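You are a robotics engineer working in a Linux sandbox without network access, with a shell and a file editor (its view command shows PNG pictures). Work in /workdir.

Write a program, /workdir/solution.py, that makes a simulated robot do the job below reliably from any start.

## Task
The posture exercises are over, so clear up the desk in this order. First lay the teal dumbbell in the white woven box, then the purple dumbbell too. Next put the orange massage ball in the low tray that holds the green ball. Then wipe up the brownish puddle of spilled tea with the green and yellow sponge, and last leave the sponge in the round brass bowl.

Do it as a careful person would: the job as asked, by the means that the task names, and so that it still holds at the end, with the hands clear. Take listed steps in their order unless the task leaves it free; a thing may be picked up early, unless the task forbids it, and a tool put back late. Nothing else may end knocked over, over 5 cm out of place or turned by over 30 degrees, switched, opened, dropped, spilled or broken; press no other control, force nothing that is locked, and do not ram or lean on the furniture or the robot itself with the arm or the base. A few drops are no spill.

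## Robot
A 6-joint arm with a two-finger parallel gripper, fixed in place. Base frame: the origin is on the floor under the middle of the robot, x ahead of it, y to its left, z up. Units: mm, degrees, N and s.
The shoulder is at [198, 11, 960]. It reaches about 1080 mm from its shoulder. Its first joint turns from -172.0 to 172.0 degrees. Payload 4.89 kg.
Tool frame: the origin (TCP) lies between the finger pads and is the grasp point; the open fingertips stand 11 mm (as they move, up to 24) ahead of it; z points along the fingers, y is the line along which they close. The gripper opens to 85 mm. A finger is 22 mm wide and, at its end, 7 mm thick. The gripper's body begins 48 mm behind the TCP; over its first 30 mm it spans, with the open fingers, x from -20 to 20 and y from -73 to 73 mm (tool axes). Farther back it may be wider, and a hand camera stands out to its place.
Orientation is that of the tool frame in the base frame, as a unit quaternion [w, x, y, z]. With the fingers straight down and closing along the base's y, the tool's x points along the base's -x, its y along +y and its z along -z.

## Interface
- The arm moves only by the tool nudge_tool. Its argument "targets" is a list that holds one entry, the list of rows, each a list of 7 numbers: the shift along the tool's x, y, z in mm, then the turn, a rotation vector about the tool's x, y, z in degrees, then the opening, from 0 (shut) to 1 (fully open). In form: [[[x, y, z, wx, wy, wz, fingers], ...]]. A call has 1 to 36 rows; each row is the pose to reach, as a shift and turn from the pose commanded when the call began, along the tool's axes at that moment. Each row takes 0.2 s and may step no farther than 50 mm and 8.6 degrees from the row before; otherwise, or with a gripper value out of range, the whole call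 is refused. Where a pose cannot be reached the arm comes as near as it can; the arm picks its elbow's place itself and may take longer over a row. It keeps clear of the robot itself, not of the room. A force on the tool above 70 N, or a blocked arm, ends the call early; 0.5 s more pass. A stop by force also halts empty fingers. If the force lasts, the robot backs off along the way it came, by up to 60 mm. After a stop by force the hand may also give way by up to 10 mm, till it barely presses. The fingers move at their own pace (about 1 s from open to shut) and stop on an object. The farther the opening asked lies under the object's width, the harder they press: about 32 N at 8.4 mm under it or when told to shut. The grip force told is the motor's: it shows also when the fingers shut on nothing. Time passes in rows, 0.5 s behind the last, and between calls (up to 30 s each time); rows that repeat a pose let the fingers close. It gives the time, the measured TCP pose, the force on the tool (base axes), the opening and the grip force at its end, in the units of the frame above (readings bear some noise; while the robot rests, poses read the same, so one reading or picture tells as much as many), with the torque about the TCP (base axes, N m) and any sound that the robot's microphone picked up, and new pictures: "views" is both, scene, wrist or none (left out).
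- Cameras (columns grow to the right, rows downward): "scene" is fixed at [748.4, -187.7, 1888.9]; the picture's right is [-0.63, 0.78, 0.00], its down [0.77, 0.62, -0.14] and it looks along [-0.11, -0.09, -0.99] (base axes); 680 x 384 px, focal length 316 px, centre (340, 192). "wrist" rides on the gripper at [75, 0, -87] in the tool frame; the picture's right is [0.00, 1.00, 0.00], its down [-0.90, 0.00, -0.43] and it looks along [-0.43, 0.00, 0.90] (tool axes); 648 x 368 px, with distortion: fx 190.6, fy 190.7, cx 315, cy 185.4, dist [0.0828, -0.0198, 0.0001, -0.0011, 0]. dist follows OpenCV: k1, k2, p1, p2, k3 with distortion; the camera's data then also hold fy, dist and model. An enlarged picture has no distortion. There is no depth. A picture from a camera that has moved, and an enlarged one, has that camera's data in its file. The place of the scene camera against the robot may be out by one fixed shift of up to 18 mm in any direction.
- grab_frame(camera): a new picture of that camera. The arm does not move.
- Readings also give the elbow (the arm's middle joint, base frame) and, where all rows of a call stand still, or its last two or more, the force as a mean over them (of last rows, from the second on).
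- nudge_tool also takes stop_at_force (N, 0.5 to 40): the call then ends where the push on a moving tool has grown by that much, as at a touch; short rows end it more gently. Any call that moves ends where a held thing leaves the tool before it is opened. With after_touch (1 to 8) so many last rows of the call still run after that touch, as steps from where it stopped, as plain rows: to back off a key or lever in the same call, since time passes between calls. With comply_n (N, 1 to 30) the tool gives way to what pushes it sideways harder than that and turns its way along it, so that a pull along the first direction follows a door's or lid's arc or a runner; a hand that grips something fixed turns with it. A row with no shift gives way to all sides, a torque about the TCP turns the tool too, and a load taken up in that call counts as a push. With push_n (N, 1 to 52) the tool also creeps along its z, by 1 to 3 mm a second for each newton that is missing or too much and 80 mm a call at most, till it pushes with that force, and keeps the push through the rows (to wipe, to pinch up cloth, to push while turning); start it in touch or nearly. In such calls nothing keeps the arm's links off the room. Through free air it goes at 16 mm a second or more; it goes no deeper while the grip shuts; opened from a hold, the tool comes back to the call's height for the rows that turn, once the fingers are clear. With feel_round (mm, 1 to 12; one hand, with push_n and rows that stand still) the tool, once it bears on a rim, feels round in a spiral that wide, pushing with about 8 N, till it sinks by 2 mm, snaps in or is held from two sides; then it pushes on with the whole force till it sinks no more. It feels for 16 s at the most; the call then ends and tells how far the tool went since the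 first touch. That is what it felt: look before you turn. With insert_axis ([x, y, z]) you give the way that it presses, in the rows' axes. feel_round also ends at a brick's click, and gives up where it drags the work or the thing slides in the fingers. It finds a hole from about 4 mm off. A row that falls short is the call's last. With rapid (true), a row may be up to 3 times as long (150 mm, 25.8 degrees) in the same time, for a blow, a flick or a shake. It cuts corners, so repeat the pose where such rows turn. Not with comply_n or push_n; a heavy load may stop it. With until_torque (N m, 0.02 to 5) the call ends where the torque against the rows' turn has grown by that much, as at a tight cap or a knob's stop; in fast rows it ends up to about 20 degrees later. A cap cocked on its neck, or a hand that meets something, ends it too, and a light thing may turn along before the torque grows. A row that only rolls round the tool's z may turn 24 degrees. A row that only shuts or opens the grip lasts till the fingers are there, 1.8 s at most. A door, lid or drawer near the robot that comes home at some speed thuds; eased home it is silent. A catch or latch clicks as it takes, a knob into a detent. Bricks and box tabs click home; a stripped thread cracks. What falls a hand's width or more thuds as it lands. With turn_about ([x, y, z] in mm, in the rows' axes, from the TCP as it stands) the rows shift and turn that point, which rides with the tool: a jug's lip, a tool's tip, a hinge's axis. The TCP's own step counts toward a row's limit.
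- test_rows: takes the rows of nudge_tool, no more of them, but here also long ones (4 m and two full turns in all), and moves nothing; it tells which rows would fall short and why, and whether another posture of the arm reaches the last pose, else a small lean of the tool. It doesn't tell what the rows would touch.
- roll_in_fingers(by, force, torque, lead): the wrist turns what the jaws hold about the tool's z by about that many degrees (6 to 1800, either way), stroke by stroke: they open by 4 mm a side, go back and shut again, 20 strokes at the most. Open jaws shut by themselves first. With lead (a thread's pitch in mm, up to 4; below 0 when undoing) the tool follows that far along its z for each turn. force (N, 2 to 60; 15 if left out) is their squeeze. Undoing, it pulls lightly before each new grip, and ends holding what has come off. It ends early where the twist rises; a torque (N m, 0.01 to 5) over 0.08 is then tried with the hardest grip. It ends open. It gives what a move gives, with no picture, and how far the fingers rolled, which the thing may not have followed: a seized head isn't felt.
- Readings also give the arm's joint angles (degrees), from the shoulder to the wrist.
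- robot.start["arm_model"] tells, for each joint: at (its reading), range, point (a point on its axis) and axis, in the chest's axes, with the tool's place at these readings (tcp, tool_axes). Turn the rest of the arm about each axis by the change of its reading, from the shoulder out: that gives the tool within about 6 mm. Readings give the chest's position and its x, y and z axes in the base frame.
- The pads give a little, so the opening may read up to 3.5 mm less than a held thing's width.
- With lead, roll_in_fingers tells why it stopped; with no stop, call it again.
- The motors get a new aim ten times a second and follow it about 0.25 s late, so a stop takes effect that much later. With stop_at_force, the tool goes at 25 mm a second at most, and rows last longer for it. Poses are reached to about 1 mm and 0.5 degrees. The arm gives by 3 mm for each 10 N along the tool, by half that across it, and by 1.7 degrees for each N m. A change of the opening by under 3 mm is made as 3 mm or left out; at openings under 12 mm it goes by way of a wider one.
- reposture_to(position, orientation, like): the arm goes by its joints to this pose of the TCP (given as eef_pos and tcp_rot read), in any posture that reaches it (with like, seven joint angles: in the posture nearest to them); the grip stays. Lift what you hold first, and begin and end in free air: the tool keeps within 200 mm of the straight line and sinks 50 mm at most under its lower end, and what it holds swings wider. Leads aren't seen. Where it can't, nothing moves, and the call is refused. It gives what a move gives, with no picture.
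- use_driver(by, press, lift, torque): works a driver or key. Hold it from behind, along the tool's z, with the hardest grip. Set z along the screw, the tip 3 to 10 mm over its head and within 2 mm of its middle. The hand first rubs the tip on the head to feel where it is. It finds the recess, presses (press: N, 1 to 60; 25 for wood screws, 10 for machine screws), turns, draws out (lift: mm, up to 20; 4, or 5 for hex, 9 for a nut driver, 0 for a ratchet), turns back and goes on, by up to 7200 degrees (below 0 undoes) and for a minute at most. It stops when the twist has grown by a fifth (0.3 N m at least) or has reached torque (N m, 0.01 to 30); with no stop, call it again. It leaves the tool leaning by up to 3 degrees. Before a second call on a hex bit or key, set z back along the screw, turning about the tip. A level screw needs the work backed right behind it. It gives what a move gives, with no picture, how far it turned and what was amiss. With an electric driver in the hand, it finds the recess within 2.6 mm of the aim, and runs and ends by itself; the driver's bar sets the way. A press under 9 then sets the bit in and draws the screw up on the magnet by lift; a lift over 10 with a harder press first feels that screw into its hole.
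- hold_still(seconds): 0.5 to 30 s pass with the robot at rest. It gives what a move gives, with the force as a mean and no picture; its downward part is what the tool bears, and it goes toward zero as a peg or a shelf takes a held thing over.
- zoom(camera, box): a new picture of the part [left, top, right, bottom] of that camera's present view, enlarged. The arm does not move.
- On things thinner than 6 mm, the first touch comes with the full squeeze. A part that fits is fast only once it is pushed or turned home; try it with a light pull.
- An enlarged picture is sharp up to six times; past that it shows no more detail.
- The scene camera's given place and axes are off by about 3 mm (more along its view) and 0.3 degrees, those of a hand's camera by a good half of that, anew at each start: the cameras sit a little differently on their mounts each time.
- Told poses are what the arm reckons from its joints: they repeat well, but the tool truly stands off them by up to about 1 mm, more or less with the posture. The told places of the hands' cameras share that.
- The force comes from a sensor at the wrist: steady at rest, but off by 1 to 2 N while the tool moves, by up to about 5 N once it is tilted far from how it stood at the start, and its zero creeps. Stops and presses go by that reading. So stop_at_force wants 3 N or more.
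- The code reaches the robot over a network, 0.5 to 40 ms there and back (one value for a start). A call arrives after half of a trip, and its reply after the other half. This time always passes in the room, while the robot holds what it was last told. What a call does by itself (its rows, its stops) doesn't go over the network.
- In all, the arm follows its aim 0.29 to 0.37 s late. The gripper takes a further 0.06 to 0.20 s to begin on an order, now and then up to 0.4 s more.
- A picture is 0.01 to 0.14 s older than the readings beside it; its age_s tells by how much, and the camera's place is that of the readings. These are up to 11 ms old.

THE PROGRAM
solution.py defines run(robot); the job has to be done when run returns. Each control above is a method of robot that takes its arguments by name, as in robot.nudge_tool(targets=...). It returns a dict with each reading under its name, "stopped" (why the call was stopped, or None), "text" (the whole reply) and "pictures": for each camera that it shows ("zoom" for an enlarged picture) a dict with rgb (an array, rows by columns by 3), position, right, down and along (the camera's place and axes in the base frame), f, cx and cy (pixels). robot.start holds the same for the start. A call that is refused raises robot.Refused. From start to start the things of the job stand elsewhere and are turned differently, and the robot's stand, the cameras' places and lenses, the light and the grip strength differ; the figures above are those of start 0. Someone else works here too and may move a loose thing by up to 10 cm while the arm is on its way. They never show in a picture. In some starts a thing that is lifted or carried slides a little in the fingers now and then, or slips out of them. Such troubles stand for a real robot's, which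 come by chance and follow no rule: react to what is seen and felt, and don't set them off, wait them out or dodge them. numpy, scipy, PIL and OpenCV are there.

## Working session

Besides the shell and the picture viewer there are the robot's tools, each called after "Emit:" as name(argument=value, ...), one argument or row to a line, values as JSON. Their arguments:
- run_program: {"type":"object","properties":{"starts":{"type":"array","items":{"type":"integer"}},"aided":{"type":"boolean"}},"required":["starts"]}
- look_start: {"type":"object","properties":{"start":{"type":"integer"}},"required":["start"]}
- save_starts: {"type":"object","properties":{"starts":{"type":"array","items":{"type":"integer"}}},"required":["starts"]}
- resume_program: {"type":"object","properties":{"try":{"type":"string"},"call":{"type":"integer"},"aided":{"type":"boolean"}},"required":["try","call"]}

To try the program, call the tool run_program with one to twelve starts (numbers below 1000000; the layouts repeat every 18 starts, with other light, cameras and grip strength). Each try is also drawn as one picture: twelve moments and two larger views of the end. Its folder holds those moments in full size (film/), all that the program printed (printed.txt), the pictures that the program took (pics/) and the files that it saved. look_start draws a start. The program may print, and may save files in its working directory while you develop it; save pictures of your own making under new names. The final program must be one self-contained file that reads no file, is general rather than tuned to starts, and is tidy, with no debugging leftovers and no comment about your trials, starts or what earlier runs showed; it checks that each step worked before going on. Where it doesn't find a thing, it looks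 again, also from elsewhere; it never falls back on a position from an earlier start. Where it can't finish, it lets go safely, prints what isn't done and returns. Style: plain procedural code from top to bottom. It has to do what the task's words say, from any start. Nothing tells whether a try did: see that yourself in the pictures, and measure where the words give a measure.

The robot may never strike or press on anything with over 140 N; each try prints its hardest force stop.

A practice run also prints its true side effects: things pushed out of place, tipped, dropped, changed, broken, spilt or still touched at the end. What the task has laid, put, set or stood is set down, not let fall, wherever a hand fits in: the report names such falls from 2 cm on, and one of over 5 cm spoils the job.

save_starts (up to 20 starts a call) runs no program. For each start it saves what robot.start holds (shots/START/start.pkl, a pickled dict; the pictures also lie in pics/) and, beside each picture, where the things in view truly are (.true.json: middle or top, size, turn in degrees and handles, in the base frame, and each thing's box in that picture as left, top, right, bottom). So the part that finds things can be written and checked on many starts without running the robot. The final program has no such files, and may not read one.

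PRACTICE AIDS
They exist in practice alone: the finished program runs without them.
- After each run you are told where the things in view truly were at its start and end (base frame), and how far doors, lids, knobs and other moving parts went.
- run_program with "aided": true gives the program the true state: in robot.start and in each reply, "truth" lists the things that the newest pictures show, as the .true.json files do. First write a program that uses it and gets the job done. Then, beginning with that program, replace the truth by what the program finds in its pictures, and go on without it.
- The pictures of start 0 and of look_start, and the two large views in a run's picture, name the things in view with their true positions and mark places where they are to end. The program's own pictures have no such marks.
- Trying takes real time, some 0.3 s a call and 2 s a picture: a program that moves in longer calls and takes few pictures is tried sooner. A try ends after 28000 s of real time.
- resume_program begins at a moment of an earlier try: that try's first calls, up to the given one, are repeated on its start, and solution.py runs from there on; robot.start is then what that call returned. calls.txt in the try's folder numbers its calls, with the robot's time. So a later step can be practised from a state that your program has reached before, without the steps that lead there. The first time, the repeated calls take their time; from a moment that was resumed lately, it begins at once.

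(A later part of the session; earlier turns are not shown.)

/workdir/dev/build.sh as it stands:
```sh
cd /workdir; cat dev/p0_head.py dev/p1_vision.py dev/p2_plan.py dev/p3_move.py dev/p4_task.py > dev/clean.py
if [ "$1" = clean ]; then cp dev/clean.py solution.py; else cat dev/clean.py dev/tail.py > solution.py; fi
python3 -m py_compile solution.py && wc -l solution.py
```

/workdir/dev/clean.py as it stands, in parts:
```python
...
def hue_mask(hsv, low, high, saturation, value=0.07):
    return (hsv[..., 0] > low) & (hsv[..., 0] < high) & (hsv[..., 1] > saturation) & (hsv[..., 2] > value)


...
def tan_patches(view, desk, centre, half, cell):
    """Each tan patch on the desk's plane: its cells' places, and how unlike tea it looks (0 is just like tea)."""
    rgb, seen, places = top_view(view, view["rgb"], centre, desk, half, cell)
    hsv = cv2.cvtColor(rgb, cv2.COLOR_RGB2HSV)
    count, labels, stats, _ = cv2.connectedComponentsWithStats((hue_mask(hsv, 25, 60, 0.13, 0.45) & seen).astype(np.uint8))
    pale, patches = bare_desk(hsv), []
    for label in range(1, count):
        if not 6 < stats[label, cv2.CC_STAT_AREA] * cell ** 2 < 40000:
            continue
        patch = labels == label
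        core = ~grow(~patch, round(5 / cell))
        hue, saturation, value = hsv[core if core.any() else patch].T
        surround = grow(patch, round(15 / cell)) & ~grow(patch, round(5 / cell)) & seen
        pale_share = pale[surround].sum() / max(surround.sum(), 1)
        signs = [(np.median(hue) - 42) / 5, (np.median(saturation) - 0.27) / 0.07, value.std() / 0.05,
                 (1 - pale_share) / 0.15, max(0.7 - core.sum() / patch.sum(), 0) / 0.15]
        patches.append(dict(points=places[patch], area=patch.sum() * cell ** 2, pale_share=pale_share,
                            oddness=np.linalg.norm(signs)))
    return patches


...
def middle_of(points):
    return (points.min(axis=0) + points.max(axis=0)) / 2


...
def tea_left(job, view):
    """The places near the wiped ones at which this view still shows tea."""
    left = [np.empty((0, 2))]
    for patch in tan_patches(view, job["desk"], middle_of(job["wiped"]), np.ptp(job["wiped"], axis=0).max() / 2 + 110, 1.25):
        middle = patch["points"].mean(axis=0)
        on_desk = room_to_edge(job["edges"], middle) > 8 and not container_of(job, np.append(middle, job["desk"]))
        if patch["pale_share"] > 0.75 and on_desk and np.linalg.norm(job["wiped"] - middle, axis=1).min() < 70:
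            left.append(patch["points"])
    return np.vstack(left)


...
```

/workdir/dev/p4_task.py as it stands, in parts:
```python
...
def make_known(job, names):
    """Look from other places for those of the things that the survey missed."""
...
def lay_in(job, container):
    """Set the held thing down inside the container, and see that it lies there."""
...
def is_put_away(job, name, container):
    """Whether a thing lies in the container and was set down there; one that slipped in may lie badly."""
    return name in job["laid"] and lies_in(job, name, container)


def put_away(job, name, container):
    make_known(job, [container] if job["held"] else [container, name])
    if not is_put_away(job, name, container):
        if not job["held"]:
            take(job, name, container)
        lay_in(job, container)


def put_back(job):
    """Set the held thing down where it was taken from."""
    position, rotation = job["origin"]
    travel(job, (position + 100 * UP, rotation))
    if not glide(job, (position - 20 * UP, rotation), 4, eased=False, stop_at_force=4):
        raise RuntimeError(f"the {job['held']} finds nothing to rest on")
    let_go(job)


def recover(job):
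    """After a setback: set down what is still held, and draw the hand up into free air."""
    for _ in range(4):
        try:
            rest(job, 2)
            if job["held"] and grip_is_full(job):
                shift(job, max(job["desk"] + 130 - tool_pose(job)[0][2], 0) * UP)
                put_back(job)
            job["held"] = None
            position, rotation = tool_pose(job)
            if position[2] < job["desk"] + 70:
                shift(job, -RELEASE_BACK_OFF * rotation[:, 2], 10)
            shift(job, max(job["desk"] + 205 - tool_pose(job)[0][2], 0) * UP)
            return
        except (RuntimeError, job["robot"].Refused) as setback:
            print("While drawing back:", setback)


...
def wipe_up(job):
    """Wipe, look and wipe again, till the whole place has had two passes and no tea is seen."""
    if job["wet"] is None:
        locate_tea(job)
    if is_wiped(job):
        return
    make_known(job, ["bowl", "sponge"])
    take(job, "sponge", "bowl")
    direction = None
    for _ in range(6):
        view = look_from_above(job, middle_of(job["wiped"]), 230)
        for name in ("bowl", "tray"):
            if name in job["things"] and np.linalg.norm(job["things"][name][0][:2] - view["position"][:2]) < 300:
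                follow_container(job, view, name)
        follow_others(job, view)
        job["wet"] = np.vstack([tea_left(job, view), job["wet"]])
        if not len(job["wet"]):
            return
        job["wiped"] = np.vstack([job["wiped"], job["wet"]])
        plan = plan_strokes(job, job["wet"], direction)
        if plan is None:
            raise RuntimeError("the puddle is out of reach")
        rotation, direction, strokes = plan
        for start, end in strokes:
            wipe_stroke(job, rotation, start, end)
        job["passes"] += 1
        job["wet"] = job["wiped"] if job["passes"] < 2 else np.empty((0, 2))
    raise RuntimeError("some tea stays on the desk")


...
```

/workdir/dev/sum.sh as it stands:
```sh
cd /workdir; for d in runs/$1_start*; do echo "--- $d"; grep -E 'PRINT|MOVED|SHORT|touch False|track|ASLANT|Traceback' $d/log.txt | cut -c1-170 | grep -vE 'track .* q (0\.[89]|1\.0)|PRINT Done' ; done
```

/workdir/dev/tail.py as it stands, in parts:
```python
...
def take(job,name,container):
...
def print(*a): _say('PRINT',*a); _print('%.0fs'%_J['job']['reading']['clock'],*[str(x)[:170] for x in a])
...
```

View /workdir/runs/014_start16/film.png

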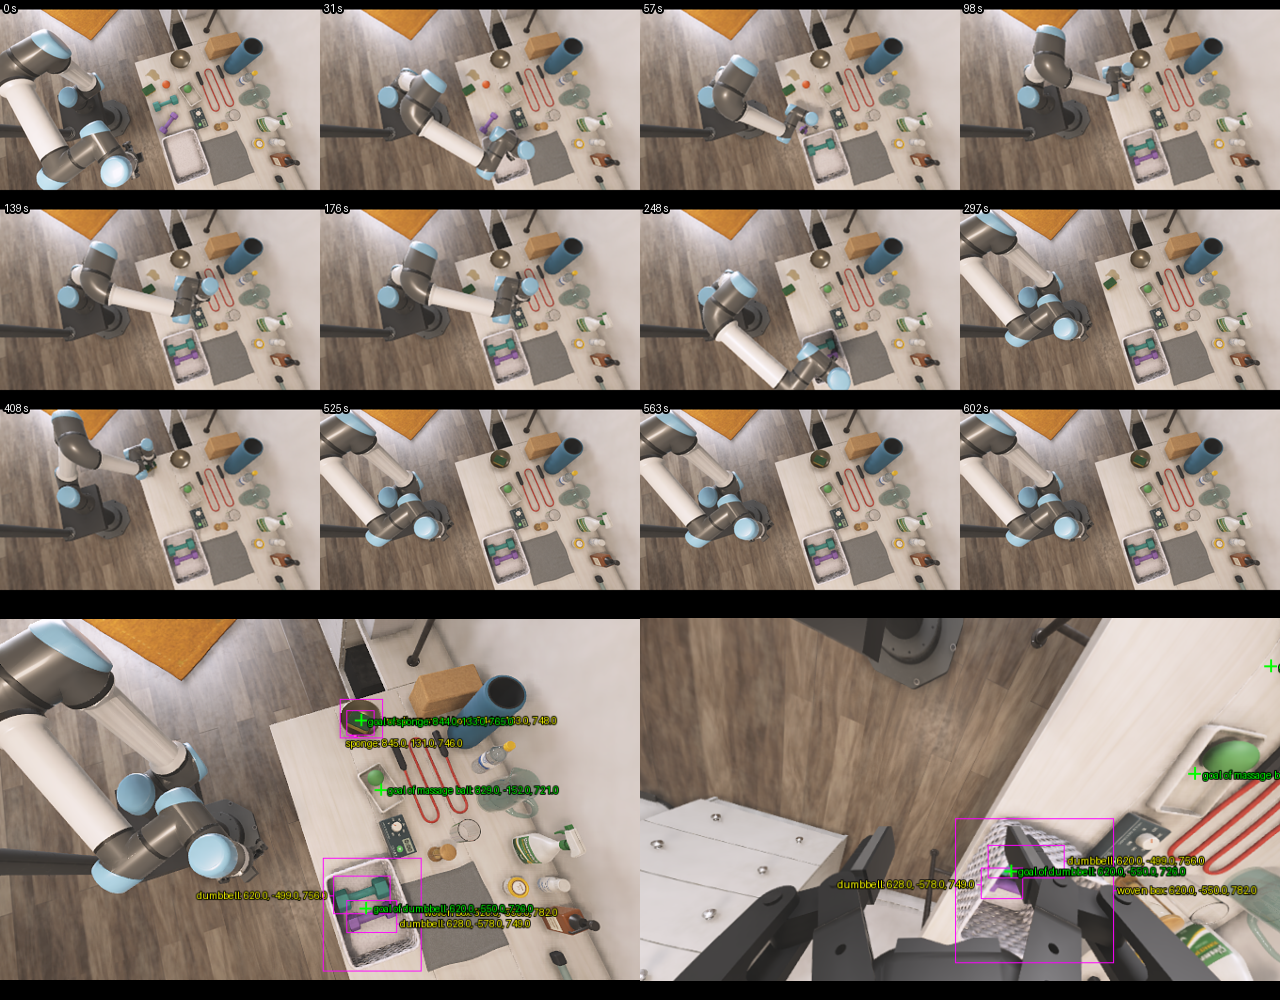

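```bash
cd /workdir; sh dev/sum.sh 014 | cut -c1-200 | head -70
```

```text
--- runs/014_start0
113.8 PRINT practice drop of orange ball at 0.47 [ 833.1 -120.5  851.5]
116.1 PRINT put the orange ball in the tray: the orange ball is no longer between the fingers
178.8 PRINT practice drop of sponge at 0.63 [649.6  -6.6 906.5]
183.8 PRINT wipe up the tea: the sponge is no longer between the fingers
--- runs/014_start12
 54.2 TRUTH MOVED purple dumbbell [ 710. -320.  741.] -> [ 679. -256.  741.]
 56.8 #29  track purple dumbbell q 0.00 [0. 0. 0.] err [ 32.  -62.9   0. ] 1.1 tilt 0
116.9 PRINT practice drop of orange ball at 0.13 [850.7 -85.9 851.2]
119.2 PRINT put the orange ball in the tray: the orange ball is no longer between the fingers
185.5 PRINT practice drop of sponge at 0.68 [686.7  46.2 912.1]
190.3 PRINT wipe up the tea: the sponge is no longer between the fingers
336.0 #177  track sponge q 0.73 [25.1  0.9 13.9] err [22.4 -0.6  9.5] 0.0 tilt 0
--- runs/014_start16
107.6 PRINT practice drop of orange ball at 0.36 [732.1 -84.  850.9]
109.9 PRINT put the orange ball in the tray: the orange ball is no longer between the fingers
112.4 TRUTH MOVED orange ball [  240. -1404.    31.] -> [  251. -1555.    31.]
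148.9 PRINT put the orange ball in the tray: the orange ball is nowhere to be seen
186.5 PRINT put the orange ball in the tray: the orange ball is nowhere to be seen
224.0 PRINT put the orange ball in the tray: the orange ball is nowhere to be seen
261.8 PRINT put the orange ball in the tray: the orange ball is nowhere to be seen
284.4 PRINT practice drop of sponge at 0.42 [559.4  26.4 883.5]
289.4 PRINT wipe up the tea: the sponge is no longer between the fingers
480.5 PRINT put the orange ball in the tray: the orange ball is nowhere to be seen
518.0 PRINT put the orange ball in the tray: the orange ball is nowhere to be seen
555.6 PRINT put the orange ball in the tray: the orange ball is nowhere to be seen
593.4 PRINT put the orange ball in the tray: the orange ball is nowhere to be seen
600.8 PRINT Not done: put the orange ball in the tray
--- runs/014_start5
  4.7 TRUTH MOVED orange ball [702.  19. 746.] -> [ 860. -160.  752.]
107.0 PRINT practice drop of orange ball at 0.55 [788.9 -36.  851.1]
107.0 TRUTH MOVED sponge [574. -38. 731.] -> [556. -37. 731.]
109.1 PRINT put the orange ball in the tray: the orange ball is no longer between the fingers
171.2 PRINT practice drop of sponge at 0.63 [587.8  44.7 906.3]
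176.2 PRINT wipe up the tea: the sponge is no longer between the fingers
--- runs/014_start7
107.6 PRINT practice drop of orange ball at 0.29 [ 814.4 -104.1  851.1]
109.7 PRINT put the orange ball in the tray: the orange ball is no longer between the fingers
173.3 PRINT practice drop of sponge at 0.67 [650.4  53.3 909.9]
178.2 PRINT wipe up the tea: the sponge is no longer between the fingers
--- runs/014_start9
 15.2 TRUTH MOVED teal dumbbell [ 694. -173.  748.] -> [ 656. -228.  748.]
 17.8 #9  track teal dumbbell q 0.00 [0. 0. 0.] err [36.8 56.2 -0.5] 1.5 tilt 0
118.8 PRINT practice drop of orange ball at 0.00 [735.5 -33.6 850.3]
121.1 PRINT put the orange ball in the tray: the orange ball is no longer between the fingers
185.2 PRINT practice drop of sponge at 0.73 [629.3  54.8 916.6]
189.8 PRINT wipe up the tea: the sponge is no longer between the fingers
```

```bash
cd /workdir; python3 - <<'E'
s=open('dev/p4_task.py').read()
old_pb=s[s.index("def put_back(job):"):s.index("def recover(job):")]
s=s.replace(old_pb,"")
s=s.replace('''def put_away(job, name, container):
    make_known(job, [container] if job["held"] else [container, name])
    if not is_put_away(job, name, container):
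        if not job["held"]:
            take(job, name, container)
        lay_in(job, container)
''', old_pb+'''def have_in_hand(job, name, container):
    """Take a thing that is bound for a container, unless it is held already."""
    if job["held"] not in (None, name):
        put_back(job)
    make_known(job, [container] if job["held"] else [container, name])
    if not job["held"]:
        take(job, name, container)


def put_away(job, name, container):
    if job["held"] != name:
        make_known(job, [container, name])
    if not is_put_away(job, name, container):
        have_in_hand(job, name, container)
        lay_in(job, container)
''')
s=s.replace('''    make_known(job, ["bowl", "sponge"])
    take(job, "sponge", "bowl")
''','''    have_in_hand(job, "sponge", "bowl")
''')
open('dev/p4_task.py','w').write(s)
E
sed -i "s/^_DROP=.*/_DROP=None/; s/^_DROP_SPONGE=.*/_DROP_SPONGE=False/" dev/tail.py; sh dev/build.sh; sed -n '/^def is_put_away/,/^def recover/p' dev/p4_task.py; awk 'length>120{print FILENAME": "FNR": "length}' dev/p*.py
```

```text
1509 solution.py
def is_put_away(job, name, container):
    """Whether a thing lies in the container and was set down there; one that slipped in may lie badly."""
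    return name in job["laid"] and lies_in(job, name, container)


def put_back(job):
    """Set the held thing down where it was taken from."""
    position, rotation = job["origin"]
    travel(job, (position + 100 * UP, rotation))
    if not glide(job, (position - 20 * UP, rotation), 4, eased=False, stop_at_force=4):
        raise RuntimeError(f"the {job['held']} finds nothing to rest on")
    let_go(job)


def have_in_hand(job, name, container):
    """Take a thing that is bound for a container, unless it is held already."""
    if job["held"] not in (None, name):
        put_back(job)
    make_known(job, [container] if job["held"] else [container, name])
    if not job["held"]:
        take(job, name, container)


def put_away(job, name, container):
    if job["held"] != name:
        make_known(job, [container, name])
    if not is_put_away(job, name, container):
        have_in_hand(job, name, container)
        lay_in(job, container)


def recover(job):
dev/p1_vision.py: 286: 123
dev/p4_task.py: 421: 125
```

Emit:
run_program(
  starts=[30,31,32,33,34,35,36,37,38,39,40,41],
  aided=true,
)

```text
start 30: the program ran to its end; ended at 272 s after 138 calls; force stops 0; side effects: none; picture: runs/015_start30/film.png
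truly, at the start (base frame, mm): dumbbell middle [702.0, -228.0, 748.0], turned -172.0 degrees; woven box middle [720.0, -550.0, 782.0], turned -90.0 degrees; dumbbell middle [710.0, -320.0, 741.0], turned 0.0 degrees; massage ball middle [833.0, -87.0, 746.0], turned 111.0 degrees; ball tray top [960.0, -120.0, 721.0], turned -90.0 degrees; sponge middle [638.0, -63.0, 731.0]; medium metal bowl middle [1063.0, 160.0, 748.0], turned -172.0 degrees
truly, at the end (base frame, mm): dumbbell middle [720.0, -498.0, 756.0], turned 180.0 degrees; woven box middle [720.0, -550.0, 782.0], turned -90.0 degrees; dumbbell middle [727.0, -588.0, 749.0], turned 0.0 degrees; massage ball middle [959.0, -84.0, 752.0], turned 71.0 degrees; ball tray top [960.0, -120.0, 721.0], turned -90.0 degrees; sponge middle [1066.0, 159.0, 746.0]; medium metal bowl middle [1063.0, 160.0, 748.0], turned -172.0 degrees
truly, parts that move: timer dial turns from 0 (shut) to 270 (open) degrees: 0 at the start, 0 to 0 on the way, 0 at the end; start key slides from 0 (shut) to 2 (open) mm: -0 at the start, -0 to -0 on the way, -0 at the end
270s Done.

start 31: the program ran to its end; ended at 276 s after 142 calls; force stops 0; side effects: none; picture: runs/015_start31/film.png
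truly, at the start (base frame, mm): dumbbell middle [688.0, -245.0, 748.0], turned 4.0 degrees; woven box middle [668.0, -645.0, 782.0], turned -91.0 degrees; dumbbell middle [701.0, -353.0, 741.0], turned 167.0 degrees; massage ball middle [772.0, -100.0, 746.0], turned -37.0 degrees; ball tray top [910.0, -170.0, 721.0], turned -90.0 degrees; sponge middle [621.0, -118.0, 731.0]; medium metal bowl middle [899.0, 101.0, 748.0], turned 9.0 degrees
truly, at the end (base frame, mm): dumbbell middle [669.0, -594.0, 756.0], turned -2.0 degrees; woven box middle [668.0, -645.0, 782.0], turned -91.0 degrees; dumbbell middle [659.0, -684.0, 749.0], turned -1.0 degrees; massage ball middle [910.0, -136.0, 752.0], turned 6.0 degrees; ball tray top [910.0, -170.0, 721.0], turned -90.0 degrees; sponge middle [900.0, 100.0, 746.0]; medium metal bowl middle [899.0, 101.0, 748.0], turned 9.0 degrees
truly, parts that move: timer dial turns from 0 (shut) to 270 (open) degrees: 0 at the start, 0 to 0 on the way, 0 at the end; start key slides from 0 (shut) to 2 (open) mm: -0 at the start, -0 to -0 on the way, -0 at the end
275s Done.

start 32: the program ran to its end; ended at 306 s after 156 calls; force stops 0; side effects: none; picture: runs/015_start32/film.png
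truly, at the start (base frame, mm): dumbbell middle [713.0, -189.0, 748.0], turned 166.0 degrees; woven box middle [701.0, -598.0, 782.0], turned -96.0 degrees; dumbbell middle [736.0, -347.0, 741.0], turned 8.0 degrees; massage ball middle [806.0, 6.0, 746.0], turned -86.0 degrees; ball tray top [918.0, -148.0, 721.0], turned -87.0 degrees; sponge middle [712.0, -49.0, 731.0]; medium metal bowl middle [861.0, 159.0, 748.0], turned 96.0 degrees
truly, at the end (base frame, mm): dumbbell middle [706.0, -545.0, 756.0], turned 174.0 degrees; woven box middle [701.0, -598.0, 782.0], turned -96.0 degrees; dumbbell middle [696.0, -629.0, 749.0], turned 174.0 degrees; massage ball middle [916.0, -114.0, 752.0], turned 36.0 degrees; ball tray top [918.0, -148.0, 721.0], turned -87.0 degrees; sponge middle [864.0, 157.0, 747.0]; medium metal bowl middle [861.0, 159.0, 748.0], turned 96.0 degrees
truly, parts that move: timer dial turns from 0 (shut) to 270 (open) degrees: 0 at the start, 0 to 0 on the way, 0 at the end; start key slides from 0 (shut) to 2 (open) mm: -0 at the start, -0 to -0 on the way, -0 at the end
305s Done.

start 33: the program ran to its end; ended at 275 s after 142 calls; force stops 0; side effects: none; picture: runs/015_start33/film.png
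truly, at the start (base frame, mm): dumbbell middle [660.0, -150.0, 748.0], turned 0.0 degrees; woven box middle [670.0, -500.0, 782.0], turned -90.0 degrees; dumbbell middle [694.0, -252.0, 741.0], turned -169.0 degrees; massage ball middle [721.0, 19.0, 746.0], turned -89.0 degrees; ball tray top [870.0, -71.0, 721.0], turned 0.0 degrees; sponge middle [620.0, -30.0, 731.0]; medium metal bowl middle [985.0, 222.0, 748.0], turned 94.0 degrees
truly, at the end (base frame, mm): dumbbell middle [669.0, -448.0, 756.0], turned 0.0 degrees; woven box middle [670.0, -500.0, 782.0], turned -90.0 degrees; dumbbell middle [677.0, -529.0, 749.0], turned -178.0 degrees; massage ball middle [833.0, -69.0, 752.0], turned -127.0 degrees; ball tray top [870.0, -71.0, 721.0], turned 0.0 degrees; sponge middle [988.0, 221.0, 746.0]; medium metal bowl middle [985.0, 222.0, 748.0], turned 94.0 degrees
truly, parts that move: timer dial turns from 0 (shut) to 270 (open) degrees: 0 at the start, 0 to 0 on the way, 0 at the end; start key slides from 0 (shut) to 2 (open) mm: -0 at the start, -0 to -0 on the way, -0 at the end
274s Done.

start 34: the program ran to its end; ended at 267 s after 143 calls; force stops 0; side effects: none; picture: runs/015_start34/film.png
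truly, at the start (base frame, mm): dumbbell middle [620.0, -165.0, 748.0], turned -177.0 degrees; woven box middle [620.0, -550.0, 782.0], turned -90.0 degrees; dumbbell middle [596.0, -313.0, 741.0], turned -145.0 degrees; massage ball middle [673.0, -24.0, 746.0], turned 92.0 degrees; ball tray top [828.0, -152.0, 721.0], turned 104.0 degrees; sponge middle [531.0, -21.0, 731.0]; medium metal bowl middle [844.0, 133.0, 748.0], turned -13.0 degrees
truly, at the end (base frame, mm): dumbbell middle [621.0, -499.0, 756.0], turned 179.0 degrees; woven box middle [620.0, -550.0, 782.0], turned -90.0 degrees; dumbbell middle [626.0, -589.0, 749.0], turned -180.0 degrees; massage ball middle [836.0, -185.0, 752.0], turned 152.0 degrees; ball tray top [828.0, -152.0, 721.0], turned 104.0 degrees; sponge middle [844.0, 133.0, 746.0]; medium metal bowl middle [844.0, 133.0, 748.0], turned -13.0 degrees
truly, parts that move: timer dial turns from 0 (shut) to 270 (open) degrees: 0 at the start, 0 to 0 on the way, 0 at the end; start key slides from 0 (shut) to 2 (open) mm: -0 at the start, -0 to -0 on the way, -0 at the end
266s Done.

start 35: the program ran to its end; ended at 319 s after 160 calls; force stops 0; side effects: none; picture: runs/015_start35/film.png
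truly, at the start (base frame, mm): dumbbell middle [710.0, -200.0, 748.0], turned 0.0 degrees; woven box middle [720.0, -550.0, 782.0], turned -90.0 degrees; dumbbell middle [746.0, -314.0, 741.0], turned -161.0 degrees; massage ball middle [810.0, 57.0, 746.0], turned -95.0 degrees; ball tray top [903.0, -152.0, 721.0], turned 90.0 degrees; sponge middle [761.0, -98.0, 731.0]; medium metal bowl middle [1048.0, 154.0, 748.0], turned 93.0 degrees
truly, at the end (base frame, mm): dumbbell middle [760.0, -567.0, 756.0], turned -90.0 degrees; woven box middle [720.0, -550.0, 782.0], turned -90.0 degrees; dumbbell middle [679.0, -555.0, 749.0], turned 90.0 degrees; massage ball middle [904.0, -188.0, 752.0], turned -147.0 degrees; ball tray top [903.0, -152.0, 721.0], turned 90.0 degrees; sponge middle [1050.0, 152.0, 746.0]; medium metal bowl middle [1048.0, 154.0, 748.0], turned 93.0 degrees
truly, parts that move: timer dial turns from 0 (shut) to 270 (open) degrees: 0 at the start, 0 to 0 on the way, 0 at the end; start key slides from 0 (shut) to 2 (open) mm: -0 at the start, -0 to -0 on the way, -0 at the end; left pedal turns from 0 (shut) to 360 (open) degrees: -0 at the start, -0 to -0 on the way, -0 at the end
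28s lay the teal dumbbell in the box: stopped in row 5: the held thing left the tool; the commanded pose is now the measured one
318s Done.

start 36: the program ran to its end; ended at 268 s after 142 calls; force stops 0; side effects: none; picture: runs/015_start36/film.png
truly, at the start (base frame, mm): dumbbell middle [673.0, -210.0, 748.0], turned 10.0 degrees; woven box middle [669.0, -585.0, 782.0], turned -86.0 degrees; dumbbell middle [702.0, -370.0, 741.0], turned -9.0 degrees; massage ball middle [776.0, -96.0, 746.0], turned 71.0 degrees; ball tray top [905.0, -188.0, 721.0], turned -85.0 degrees; sponge middle [636.0, -99.0, 731.0]; medium metal bowl middle [859.0, 85.0, 748.0], turned 33.0 degrees
truly, at the end (base frame, mm): dumbbell middle [665.0, -535.0, 756.0], turned 4.0 degrees; woven box middle [669.0, -585.0, 782.0], turned -86.0 degrees; dumbbell middle [672.0, -642.0, 749.0], turned -10.0 degrees; massage ball middle [901.0, -150.0, 752.0], turned 137.0 degrees; ball tray top [905.0, -188.0, 721.0], turned -85.0 degrees; sponge middle [859.0, 81.0, 747.0]; medium metal bowl middle [859.0, 85.0, 748.0], turned 33.0 degrees
truly, parts that move: timer dial turns from 0 (shut) to 270 (open) degrees: 0 at the start, 0 to 0 on the way, 0 at the end; start key slides from 0 (shut) to 2 (open) mm: -0 at the start, -0 to -0 on the way, -0 at the end
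267s Done.

start 37: the program ran to its end; ended at 307 s after 161 calls; force stops 0; side effects: none; picture: runs/015_start37/film.png
truly, at the start (base frame, mm): dumbbell middle [667.0, -224.0, 748.0], turned -172.0 degrees; woven box middle [720.0, -600.0, 782.0], turned -90.0 degrees; dumbbell middle [750.0, -369.0, 741.0], turned 3.0 degrees; massage ball middle [801.0, -68.0, 746.0], turned -56.0 degrees; ball tray top [922.0, -198.0, 721.0], turned -89.0 degrees; sponge middle [645.0, -87.0, 731.0]; medium metal bowl middle [982.0, 89.0, 748.0], turned -2.0 degrees
truly, at the end (base frame, mm): dumbbell middle [720.0, -548.0, 756.0], turned 0.0 degrees; woven box middle [722.0, -600.0, 782.0], turned -90.0 degrees; dumbbell middle [716.0, -635.0, 749.0], turned -2.0 degrees; massage ball middle [920.0, -164.0, 752.0], turned 64.0 degrees; ball tray top [922.0, -198.0, 721.0], turned -89.0 degrees; sponge middle [985.0, 86.0, 747.0]; medium metal bowl middle [982.0, 89.0, 748.0], turned -2.0 degrees
truly, parts that move: timer dial turns from 0 (shut) to 270 (open) degrees: 0 at the start, 0 to 0 on the way, 0 at the end; start key slides from 0 (shut) to 2 (open) mm: -0 at the start, -0 to -0 on the way, -0 at the end
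26s lay the teal dumbbell in the box: stopped in row 4: the held thing left the tool; the commanded pose is now the measured one
306s Done.

start 38: the program ran to its end; ended at 285 s after 147 calls; force stops 0; side effects: none; picture: runs/015_start38/film.png
truly, at the start (base frame, mm): dumbbell middle [623.0, -209.0, 748.0], turned -12.0 degrees; woven box middle [670.0, -550.0, 782.0], turned -90.0 degrees; dumbbell middle [660.0, -320.0, 741.0], turned 0.0 degrees; massage ball middle [781.0, -73.0, 746.0], turned 84.0 degrees; ball tray top [910.0, -127.0, 721.0], turned 94.0 degrees; sponge middle [631.0, -73.0, 731.0]; medium metal bowl middle [837.0, 117.0, 748.0], turned 177.0 degrees
truly, at the end (base frame, mm): dumbbell middle [672.0, -499.0, 756.0], turned 0.0 degrees; woven box middle [670.0, -550.0, 782.0], turned -90.0 degrees; dumbbell middle [672.0, -590.0, 749.0], turned 0.0 degrees; massage ball middle [912.0, -163.0, 752.0], turned 137.0 degrees; ball tray top [910.0, -127.0, 721.0], turned 94.0 degrees; sponge middle [837.0, 115.0, 746.0]; medium metal bowl middle [837.0, 117.0, 748.0], turned 177.0 degrees
truly, parts that move: timer dial turns from 0 (shut) to 270 (open) degrees: 0 at the start, 0 to 0 on the way, 0 at the end; start key slides from 0 (shut) to 2 (open) mm: -0 at the start, -0 to -0 on the way, -0 at the end
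283s Done.

start 39: the program ran to its end; ended at 272 s after 141 calls; force stops 0; side effects: none; picture: runs/015_start39/film.png
truly, at the start (base frame, mm): dumbbell middle [660.0, -200.0, 748.0], turned 0.0 degrees; woven box middle [670.0, -550.0, 782.0], turned -90.0 degrees; dumbbell middle [635.0, -311.0, 741.0], turned 163.0 degrees; massage ball middle [723.0, 1.0, 746.0], turned 108.0 degrees; ball tray top [910.0, -120.0, 721.0], turned -90.0 degrees; sponge middle [647.0, -107.0, 731.0]; medium metal bowl middle [804.0, 153.0, 748.0], turned 88.0 degrees
truly, at the end (base frame, mm): dumbbell middle [670.0, -497.0, 756.0], turned 0.0 degrees; woven box middle [670.0, -550.0, 782.0], turned -90.0 degrees; dumbbell middle [676.0, -599.0, 749.0], turned 165.0 degrees; massage ball middle [909.0, -84.0, 752.0], turned 76.0 degrees; ball tray top [910.0, -120.0, 721.0], turned -90.0 degrees; sponge middle [805.0, 152.0, 747.0]; medium metal bowl middle [804.0, 153.0, 748.0], turned 88.0 degrees
truly, parts that move: timer dial turns from 0 (shut) to 270 (open) degrees: 0 at the start, 0 to 0 on the way, 0 at the end; start key slides from 0 (shut) to 2 (open) mm: -0 at the start, -0 to -0 on the way, -0 at the end; left pedal turns from 0 (shut) to 360 (open) degrees: -0 at the start, -0 to -0 on the way, -0 at the end
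271s Done.

start 40: the program ran to its end; ended at 269 s after 141 calls; force stops 0; side effects: none; picture: runs/015_start40/film.png
truly, at the start (base frame, mm): dumbbell middle [675.0, -153.0, 748.0], turned 170.0 degrees; woven box middle [666.0, -485.0, 782.0], turned 85.0 degrees; dumbbell middle [632.0, -270.0, 741.0], turned -174.0 degrees; massage ball middle [750.0, 25.0, 746.0], turned 46.0 degrees; ball tray top [910.0, -70.0, 721.0], turned -90.0 degrees; sponge middle [579.0, -15.0, 731.0]; medium metal bowl middle [891.0, 204.0, 748.0], turned 127.0 degrees
truly, at the end (base frame, mm): dumbbell middle [670.0, -433.0, 756.0], turned 176.0 degrees; woven box middle [666.0, -485.0, 782.0], turned 85.0 degrees; dumbbell middle [671.0, -511.0, 749.0], turned 176.0 degrees; massage ball middle [908.0, -33.0, 752.0], turned 3.0 degrees; ball tray top [910.0, -70.0, 721.0], turned -90.0 degrees; sponge middle [891.0, 203.0, 746.0]; medium metal bowl middle [891.0, 204.0, 748.0], turned 127.0 degrees
truly, parts that move: timer dial turns from 0 (shut) to 270 (open) degrees: 0 at the start, 0 to 0 on the way, 0 at the end; start key slides from 0 (shut) to 2 (open) mm: -0 at the start, -0 to -0 on the way, -0 at the end
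267s Done.

start 41: the program ran to its end; ended at 302 s after 159 calls; force stops 0; side effects: none; picture: runs/015_start41/film.png
truly, at the start (base frame, mm): dumbbell middle [665.0, -173.0, 748.0], turned 173.0 degrees; woven box middle [620.0, -550.0, 782.0], turned -90.0 degrees; dumbbell middle [647.0, -306.0, 741.0], turned -6.0 degrees; massage ball middle [702.0, 19.0, 746.0], turned 102.0 degrees; ball tray top [860.0, -120.0, 721.0], turned -90.0 degrees; sponge middle [574.0, -38.0, 731.0]; medium metal bowl middle [866.0, 187.0, 748.0], turned -2.0 degrees
truly, at the end (base frame, mm): dumbbell middle [621.0, -497.0, 756.0], turned 180.0 degrees; woven box middle [620.0, -550.0, 782.0], turned -90.0 degrees; dumbbell middle [628.0, -578.0, 749.0], turned 1.0 degrees; massage ball middle [858.0, -84.0, 752.0], turned 59.0 degrees; ball tray top [860.0, -120.0, 721.0], turned -90.0 degrees; sponge middle [866.0, 186.0, 747.0]; medium metal bowl middle [866.0, 187.0, 748.0], turned -2.0 degrees
truly, parts that move: timer dial turns from 0 (shut) to 270 (open) degrees: 0 at the start, 0 to 0 on the way, 0 at the end; start key slides from 0 (shut) to 2 (open) mm: -0 at the start, -0 to -0 on the way, -0 at the end
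66s lay the purple dumbbell in the box: stopped in row 4: the held thing left the tool; the commanded pose is now the measured one
301s Done.
```

```bash
cd /workdir; sh dev/sum.sh 015 | cut -c1-200 | head -70; grep -h "tea left" runs/015_*/log.txt | awk '{print $6}' | paste - - - | head -20; cat dev/t_film.py
```

```text
--- runs/015_start30
256.0 #131  track sponge q 0.59 [10.  -0.1  5.4] err [ 6.9 -0.5  0.1] 0.6 tilt 0
--- runs/015_start31
--- runs/015_start32
 15.6 TRUTH MOVED teal dumbbell [ 713. -189.  748.] -> [ 744. -248.  748.]
 18.3 #9  track teal dumbbell q 0.00 [0. 0. 0.] err [-31.5  61.   -0.5] -0.7 tilt 0
--- runs/015_start33
259.6 #135  track sponge q 0.77 [ 4.3 -0.1  1.6] err [-0.8 -1.  -3. ] 0.4 tilt 0
--- runs/015_start34
--- runs/015_start35
 27.7 PRINT lay the teal dumbbell in the box: stopped in row 5: the held thing left the tool; the commanded pose is now the measured one
 80.2 TRUTH MOVED teal dumbbell [ 768. -567.  759.] -> [ 760. -567.  756.]
303.9 #153  track sponge q 0.73 [21.   0.2 11.4] err [17.9  1.   8. ] 0.8 tilt 0
--- runs/015_start36
--- runs/015_start37
 26.0 PRINT lay the teal dumbbell in the box: stopped in row 4: the held thing left the tool; the commanded pose is now the measured one
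--- runs/015_start38
 55.2 TRUTH MOVED purple dumbbell [ 660. -320.  741.] -> [ 675. -256.  741.]
 57.9 #30  track purple dumbbell q 0.00 [0. 0. 0.] err [-14.9 -65.3   0. ] -4.7 tilt 0
--- runs/015_start39
--- runs/015_start40
--- runs/015_start41
 66.0 PRINT lay the purple dumbbell in the box: stopped in row 4: the held thing left the tool; the commanded pose is now the measured one
4971.72	0.0	0.0
0.0	5045.04	0.0
0.0	0.0	6004.4400000000005
0.0	0.0	0.0
5079.360000000001	0.0	0.0
0.0	6250.92	0.0
0.0	0.0	5305.56
0.0	0.0	0.0
4793.88	0.0	0.0
0.0	5839.08	0.0
0.0	0.0	4750.2
0.0	0.0	0.0
6066.84	0.0	0.0
0.0	6185.400000000001	0.0
0.0	0.0	5029.4400000000005
0.0	0.0	0.0
import sys,pickle,glob
sys.path.insert(0,'dev'); from ov import *
ims=[]
for a in sys.argv[1:]:
    run_,calls=a.split(':'); r_,s_=run_.split('.')
    V=pickle.load(open(glob.glob(f'runs/{int(r_):03d}_start{s_}/views.pkl')[0],'rb'))
    c0=middle_of(V[-1]['job']['wiped'])
    for c in calls.split(','):
        e=next(e for e in V if e['call']==int(c)); job,v=getview(e)
        rgb,seen,pl=top_view(v,v['rgb'],c0,715,160,1.0)
        warm=(rgb[...,0]-rgb[...,2])/np.maximum(rgb[...,0],.05); warm=cv2.GaussianBlur(warm,(0,0),1.5)
        med=np.median(rgb[110:210,110:210],axis=(0,1))
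        a1=np.clip((rgb-med)*4+.6,0,1)[...,::-1]; a2=np.dstack([np.clip((warm-np.median(warm[110:210,110:210]))*8+.5,0,1)]*3)
        im=(np.vstack([a1[::-1],a2[::-1]])*255).astype('u1').copy(); cv2.putText(im,'%s #%s'%(run_,c),(5,20),0,.6,(0,0,255),2); ims.append(im)
cv2.imwrite('dev/t.png',np.hstack(ims))
```

```bash
cd /workdir; python3 - <<'E'
s=open('dev/p1_vision.py').read()
s=s.replace('''    count, labels, stats, _ = cv2.connectedComponentsWithStats((hue_mask(hsv, 25, 60, 0.13, 0.45) & seen).astype(np.uint8))
''','''    tan = hue_mask(hsv, 25, 60, 0.13, 0.45) & seen
    count, labels, stats, _ = cv2.connectedComponentsWithStats(tan.astype(np.uint8))
''')
open('dev/p1_vision.py','w').write(s)
s=open('dev/p4_task.py').read()
s=s.replace('''    left = [np.empty((0, 2))]
    for patch in tan_patches(view, job["desk"], middle_of(job["wiped"]), np.ptp(job["wiped"], axis=0).max() / 2 + 110, 1.25):
''','''    left = [np.empty((0, 2))]
    half = np.ptp(job["wiped"], axis=0).max() / 2 + 110
    for patch in tan_patches(view, job["desk"], middle_of(job["wiped"]), half, 1.25):
''')
open('dev/p4_task.py','w').write(s)
E
sh dev/build.sh; python3 - <<'E'
import ast,re,collections
src=open('/workdir/dev/clean.py').read(); t=ast.parse(src)
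defs=[n.name for n in t.body if isinstance(n,ast.FunctionDef)]+[x.id for n in t.body if isinstance(n,ast.Assign) for x in n.targets]
use=collections.Counter(n.id for n in ast.walk(t) if isinstance(n,ast.Name) and isinstance(n.ctx,ast.Load))
print('unused top',[d for d in defs if not use[d]])
for f in t.body:
    if isinstance(f,ast.FunctionDef):
        st={n.id for n in ast.walk(f) if isinstance(n,ast.Name) and isinstance(n.ctx,ast.Store)}|{a.arg for n in ast.walk(f) if isinstance(n,ast.arguments) for a in n.args}
        ld={n.id for n in ast.walk(f) if isinstance(n,ast.Name) and isinstance(n.ctx,ast.Load)}
        if st-ld-{'_'}: print(f.name,st-ld-{'_'})
print(max(map(len,src.splitlines())))
E
```

```text
1511 solution.py
unused top []
yaw_and_lean {'x', 'y'}
120
```

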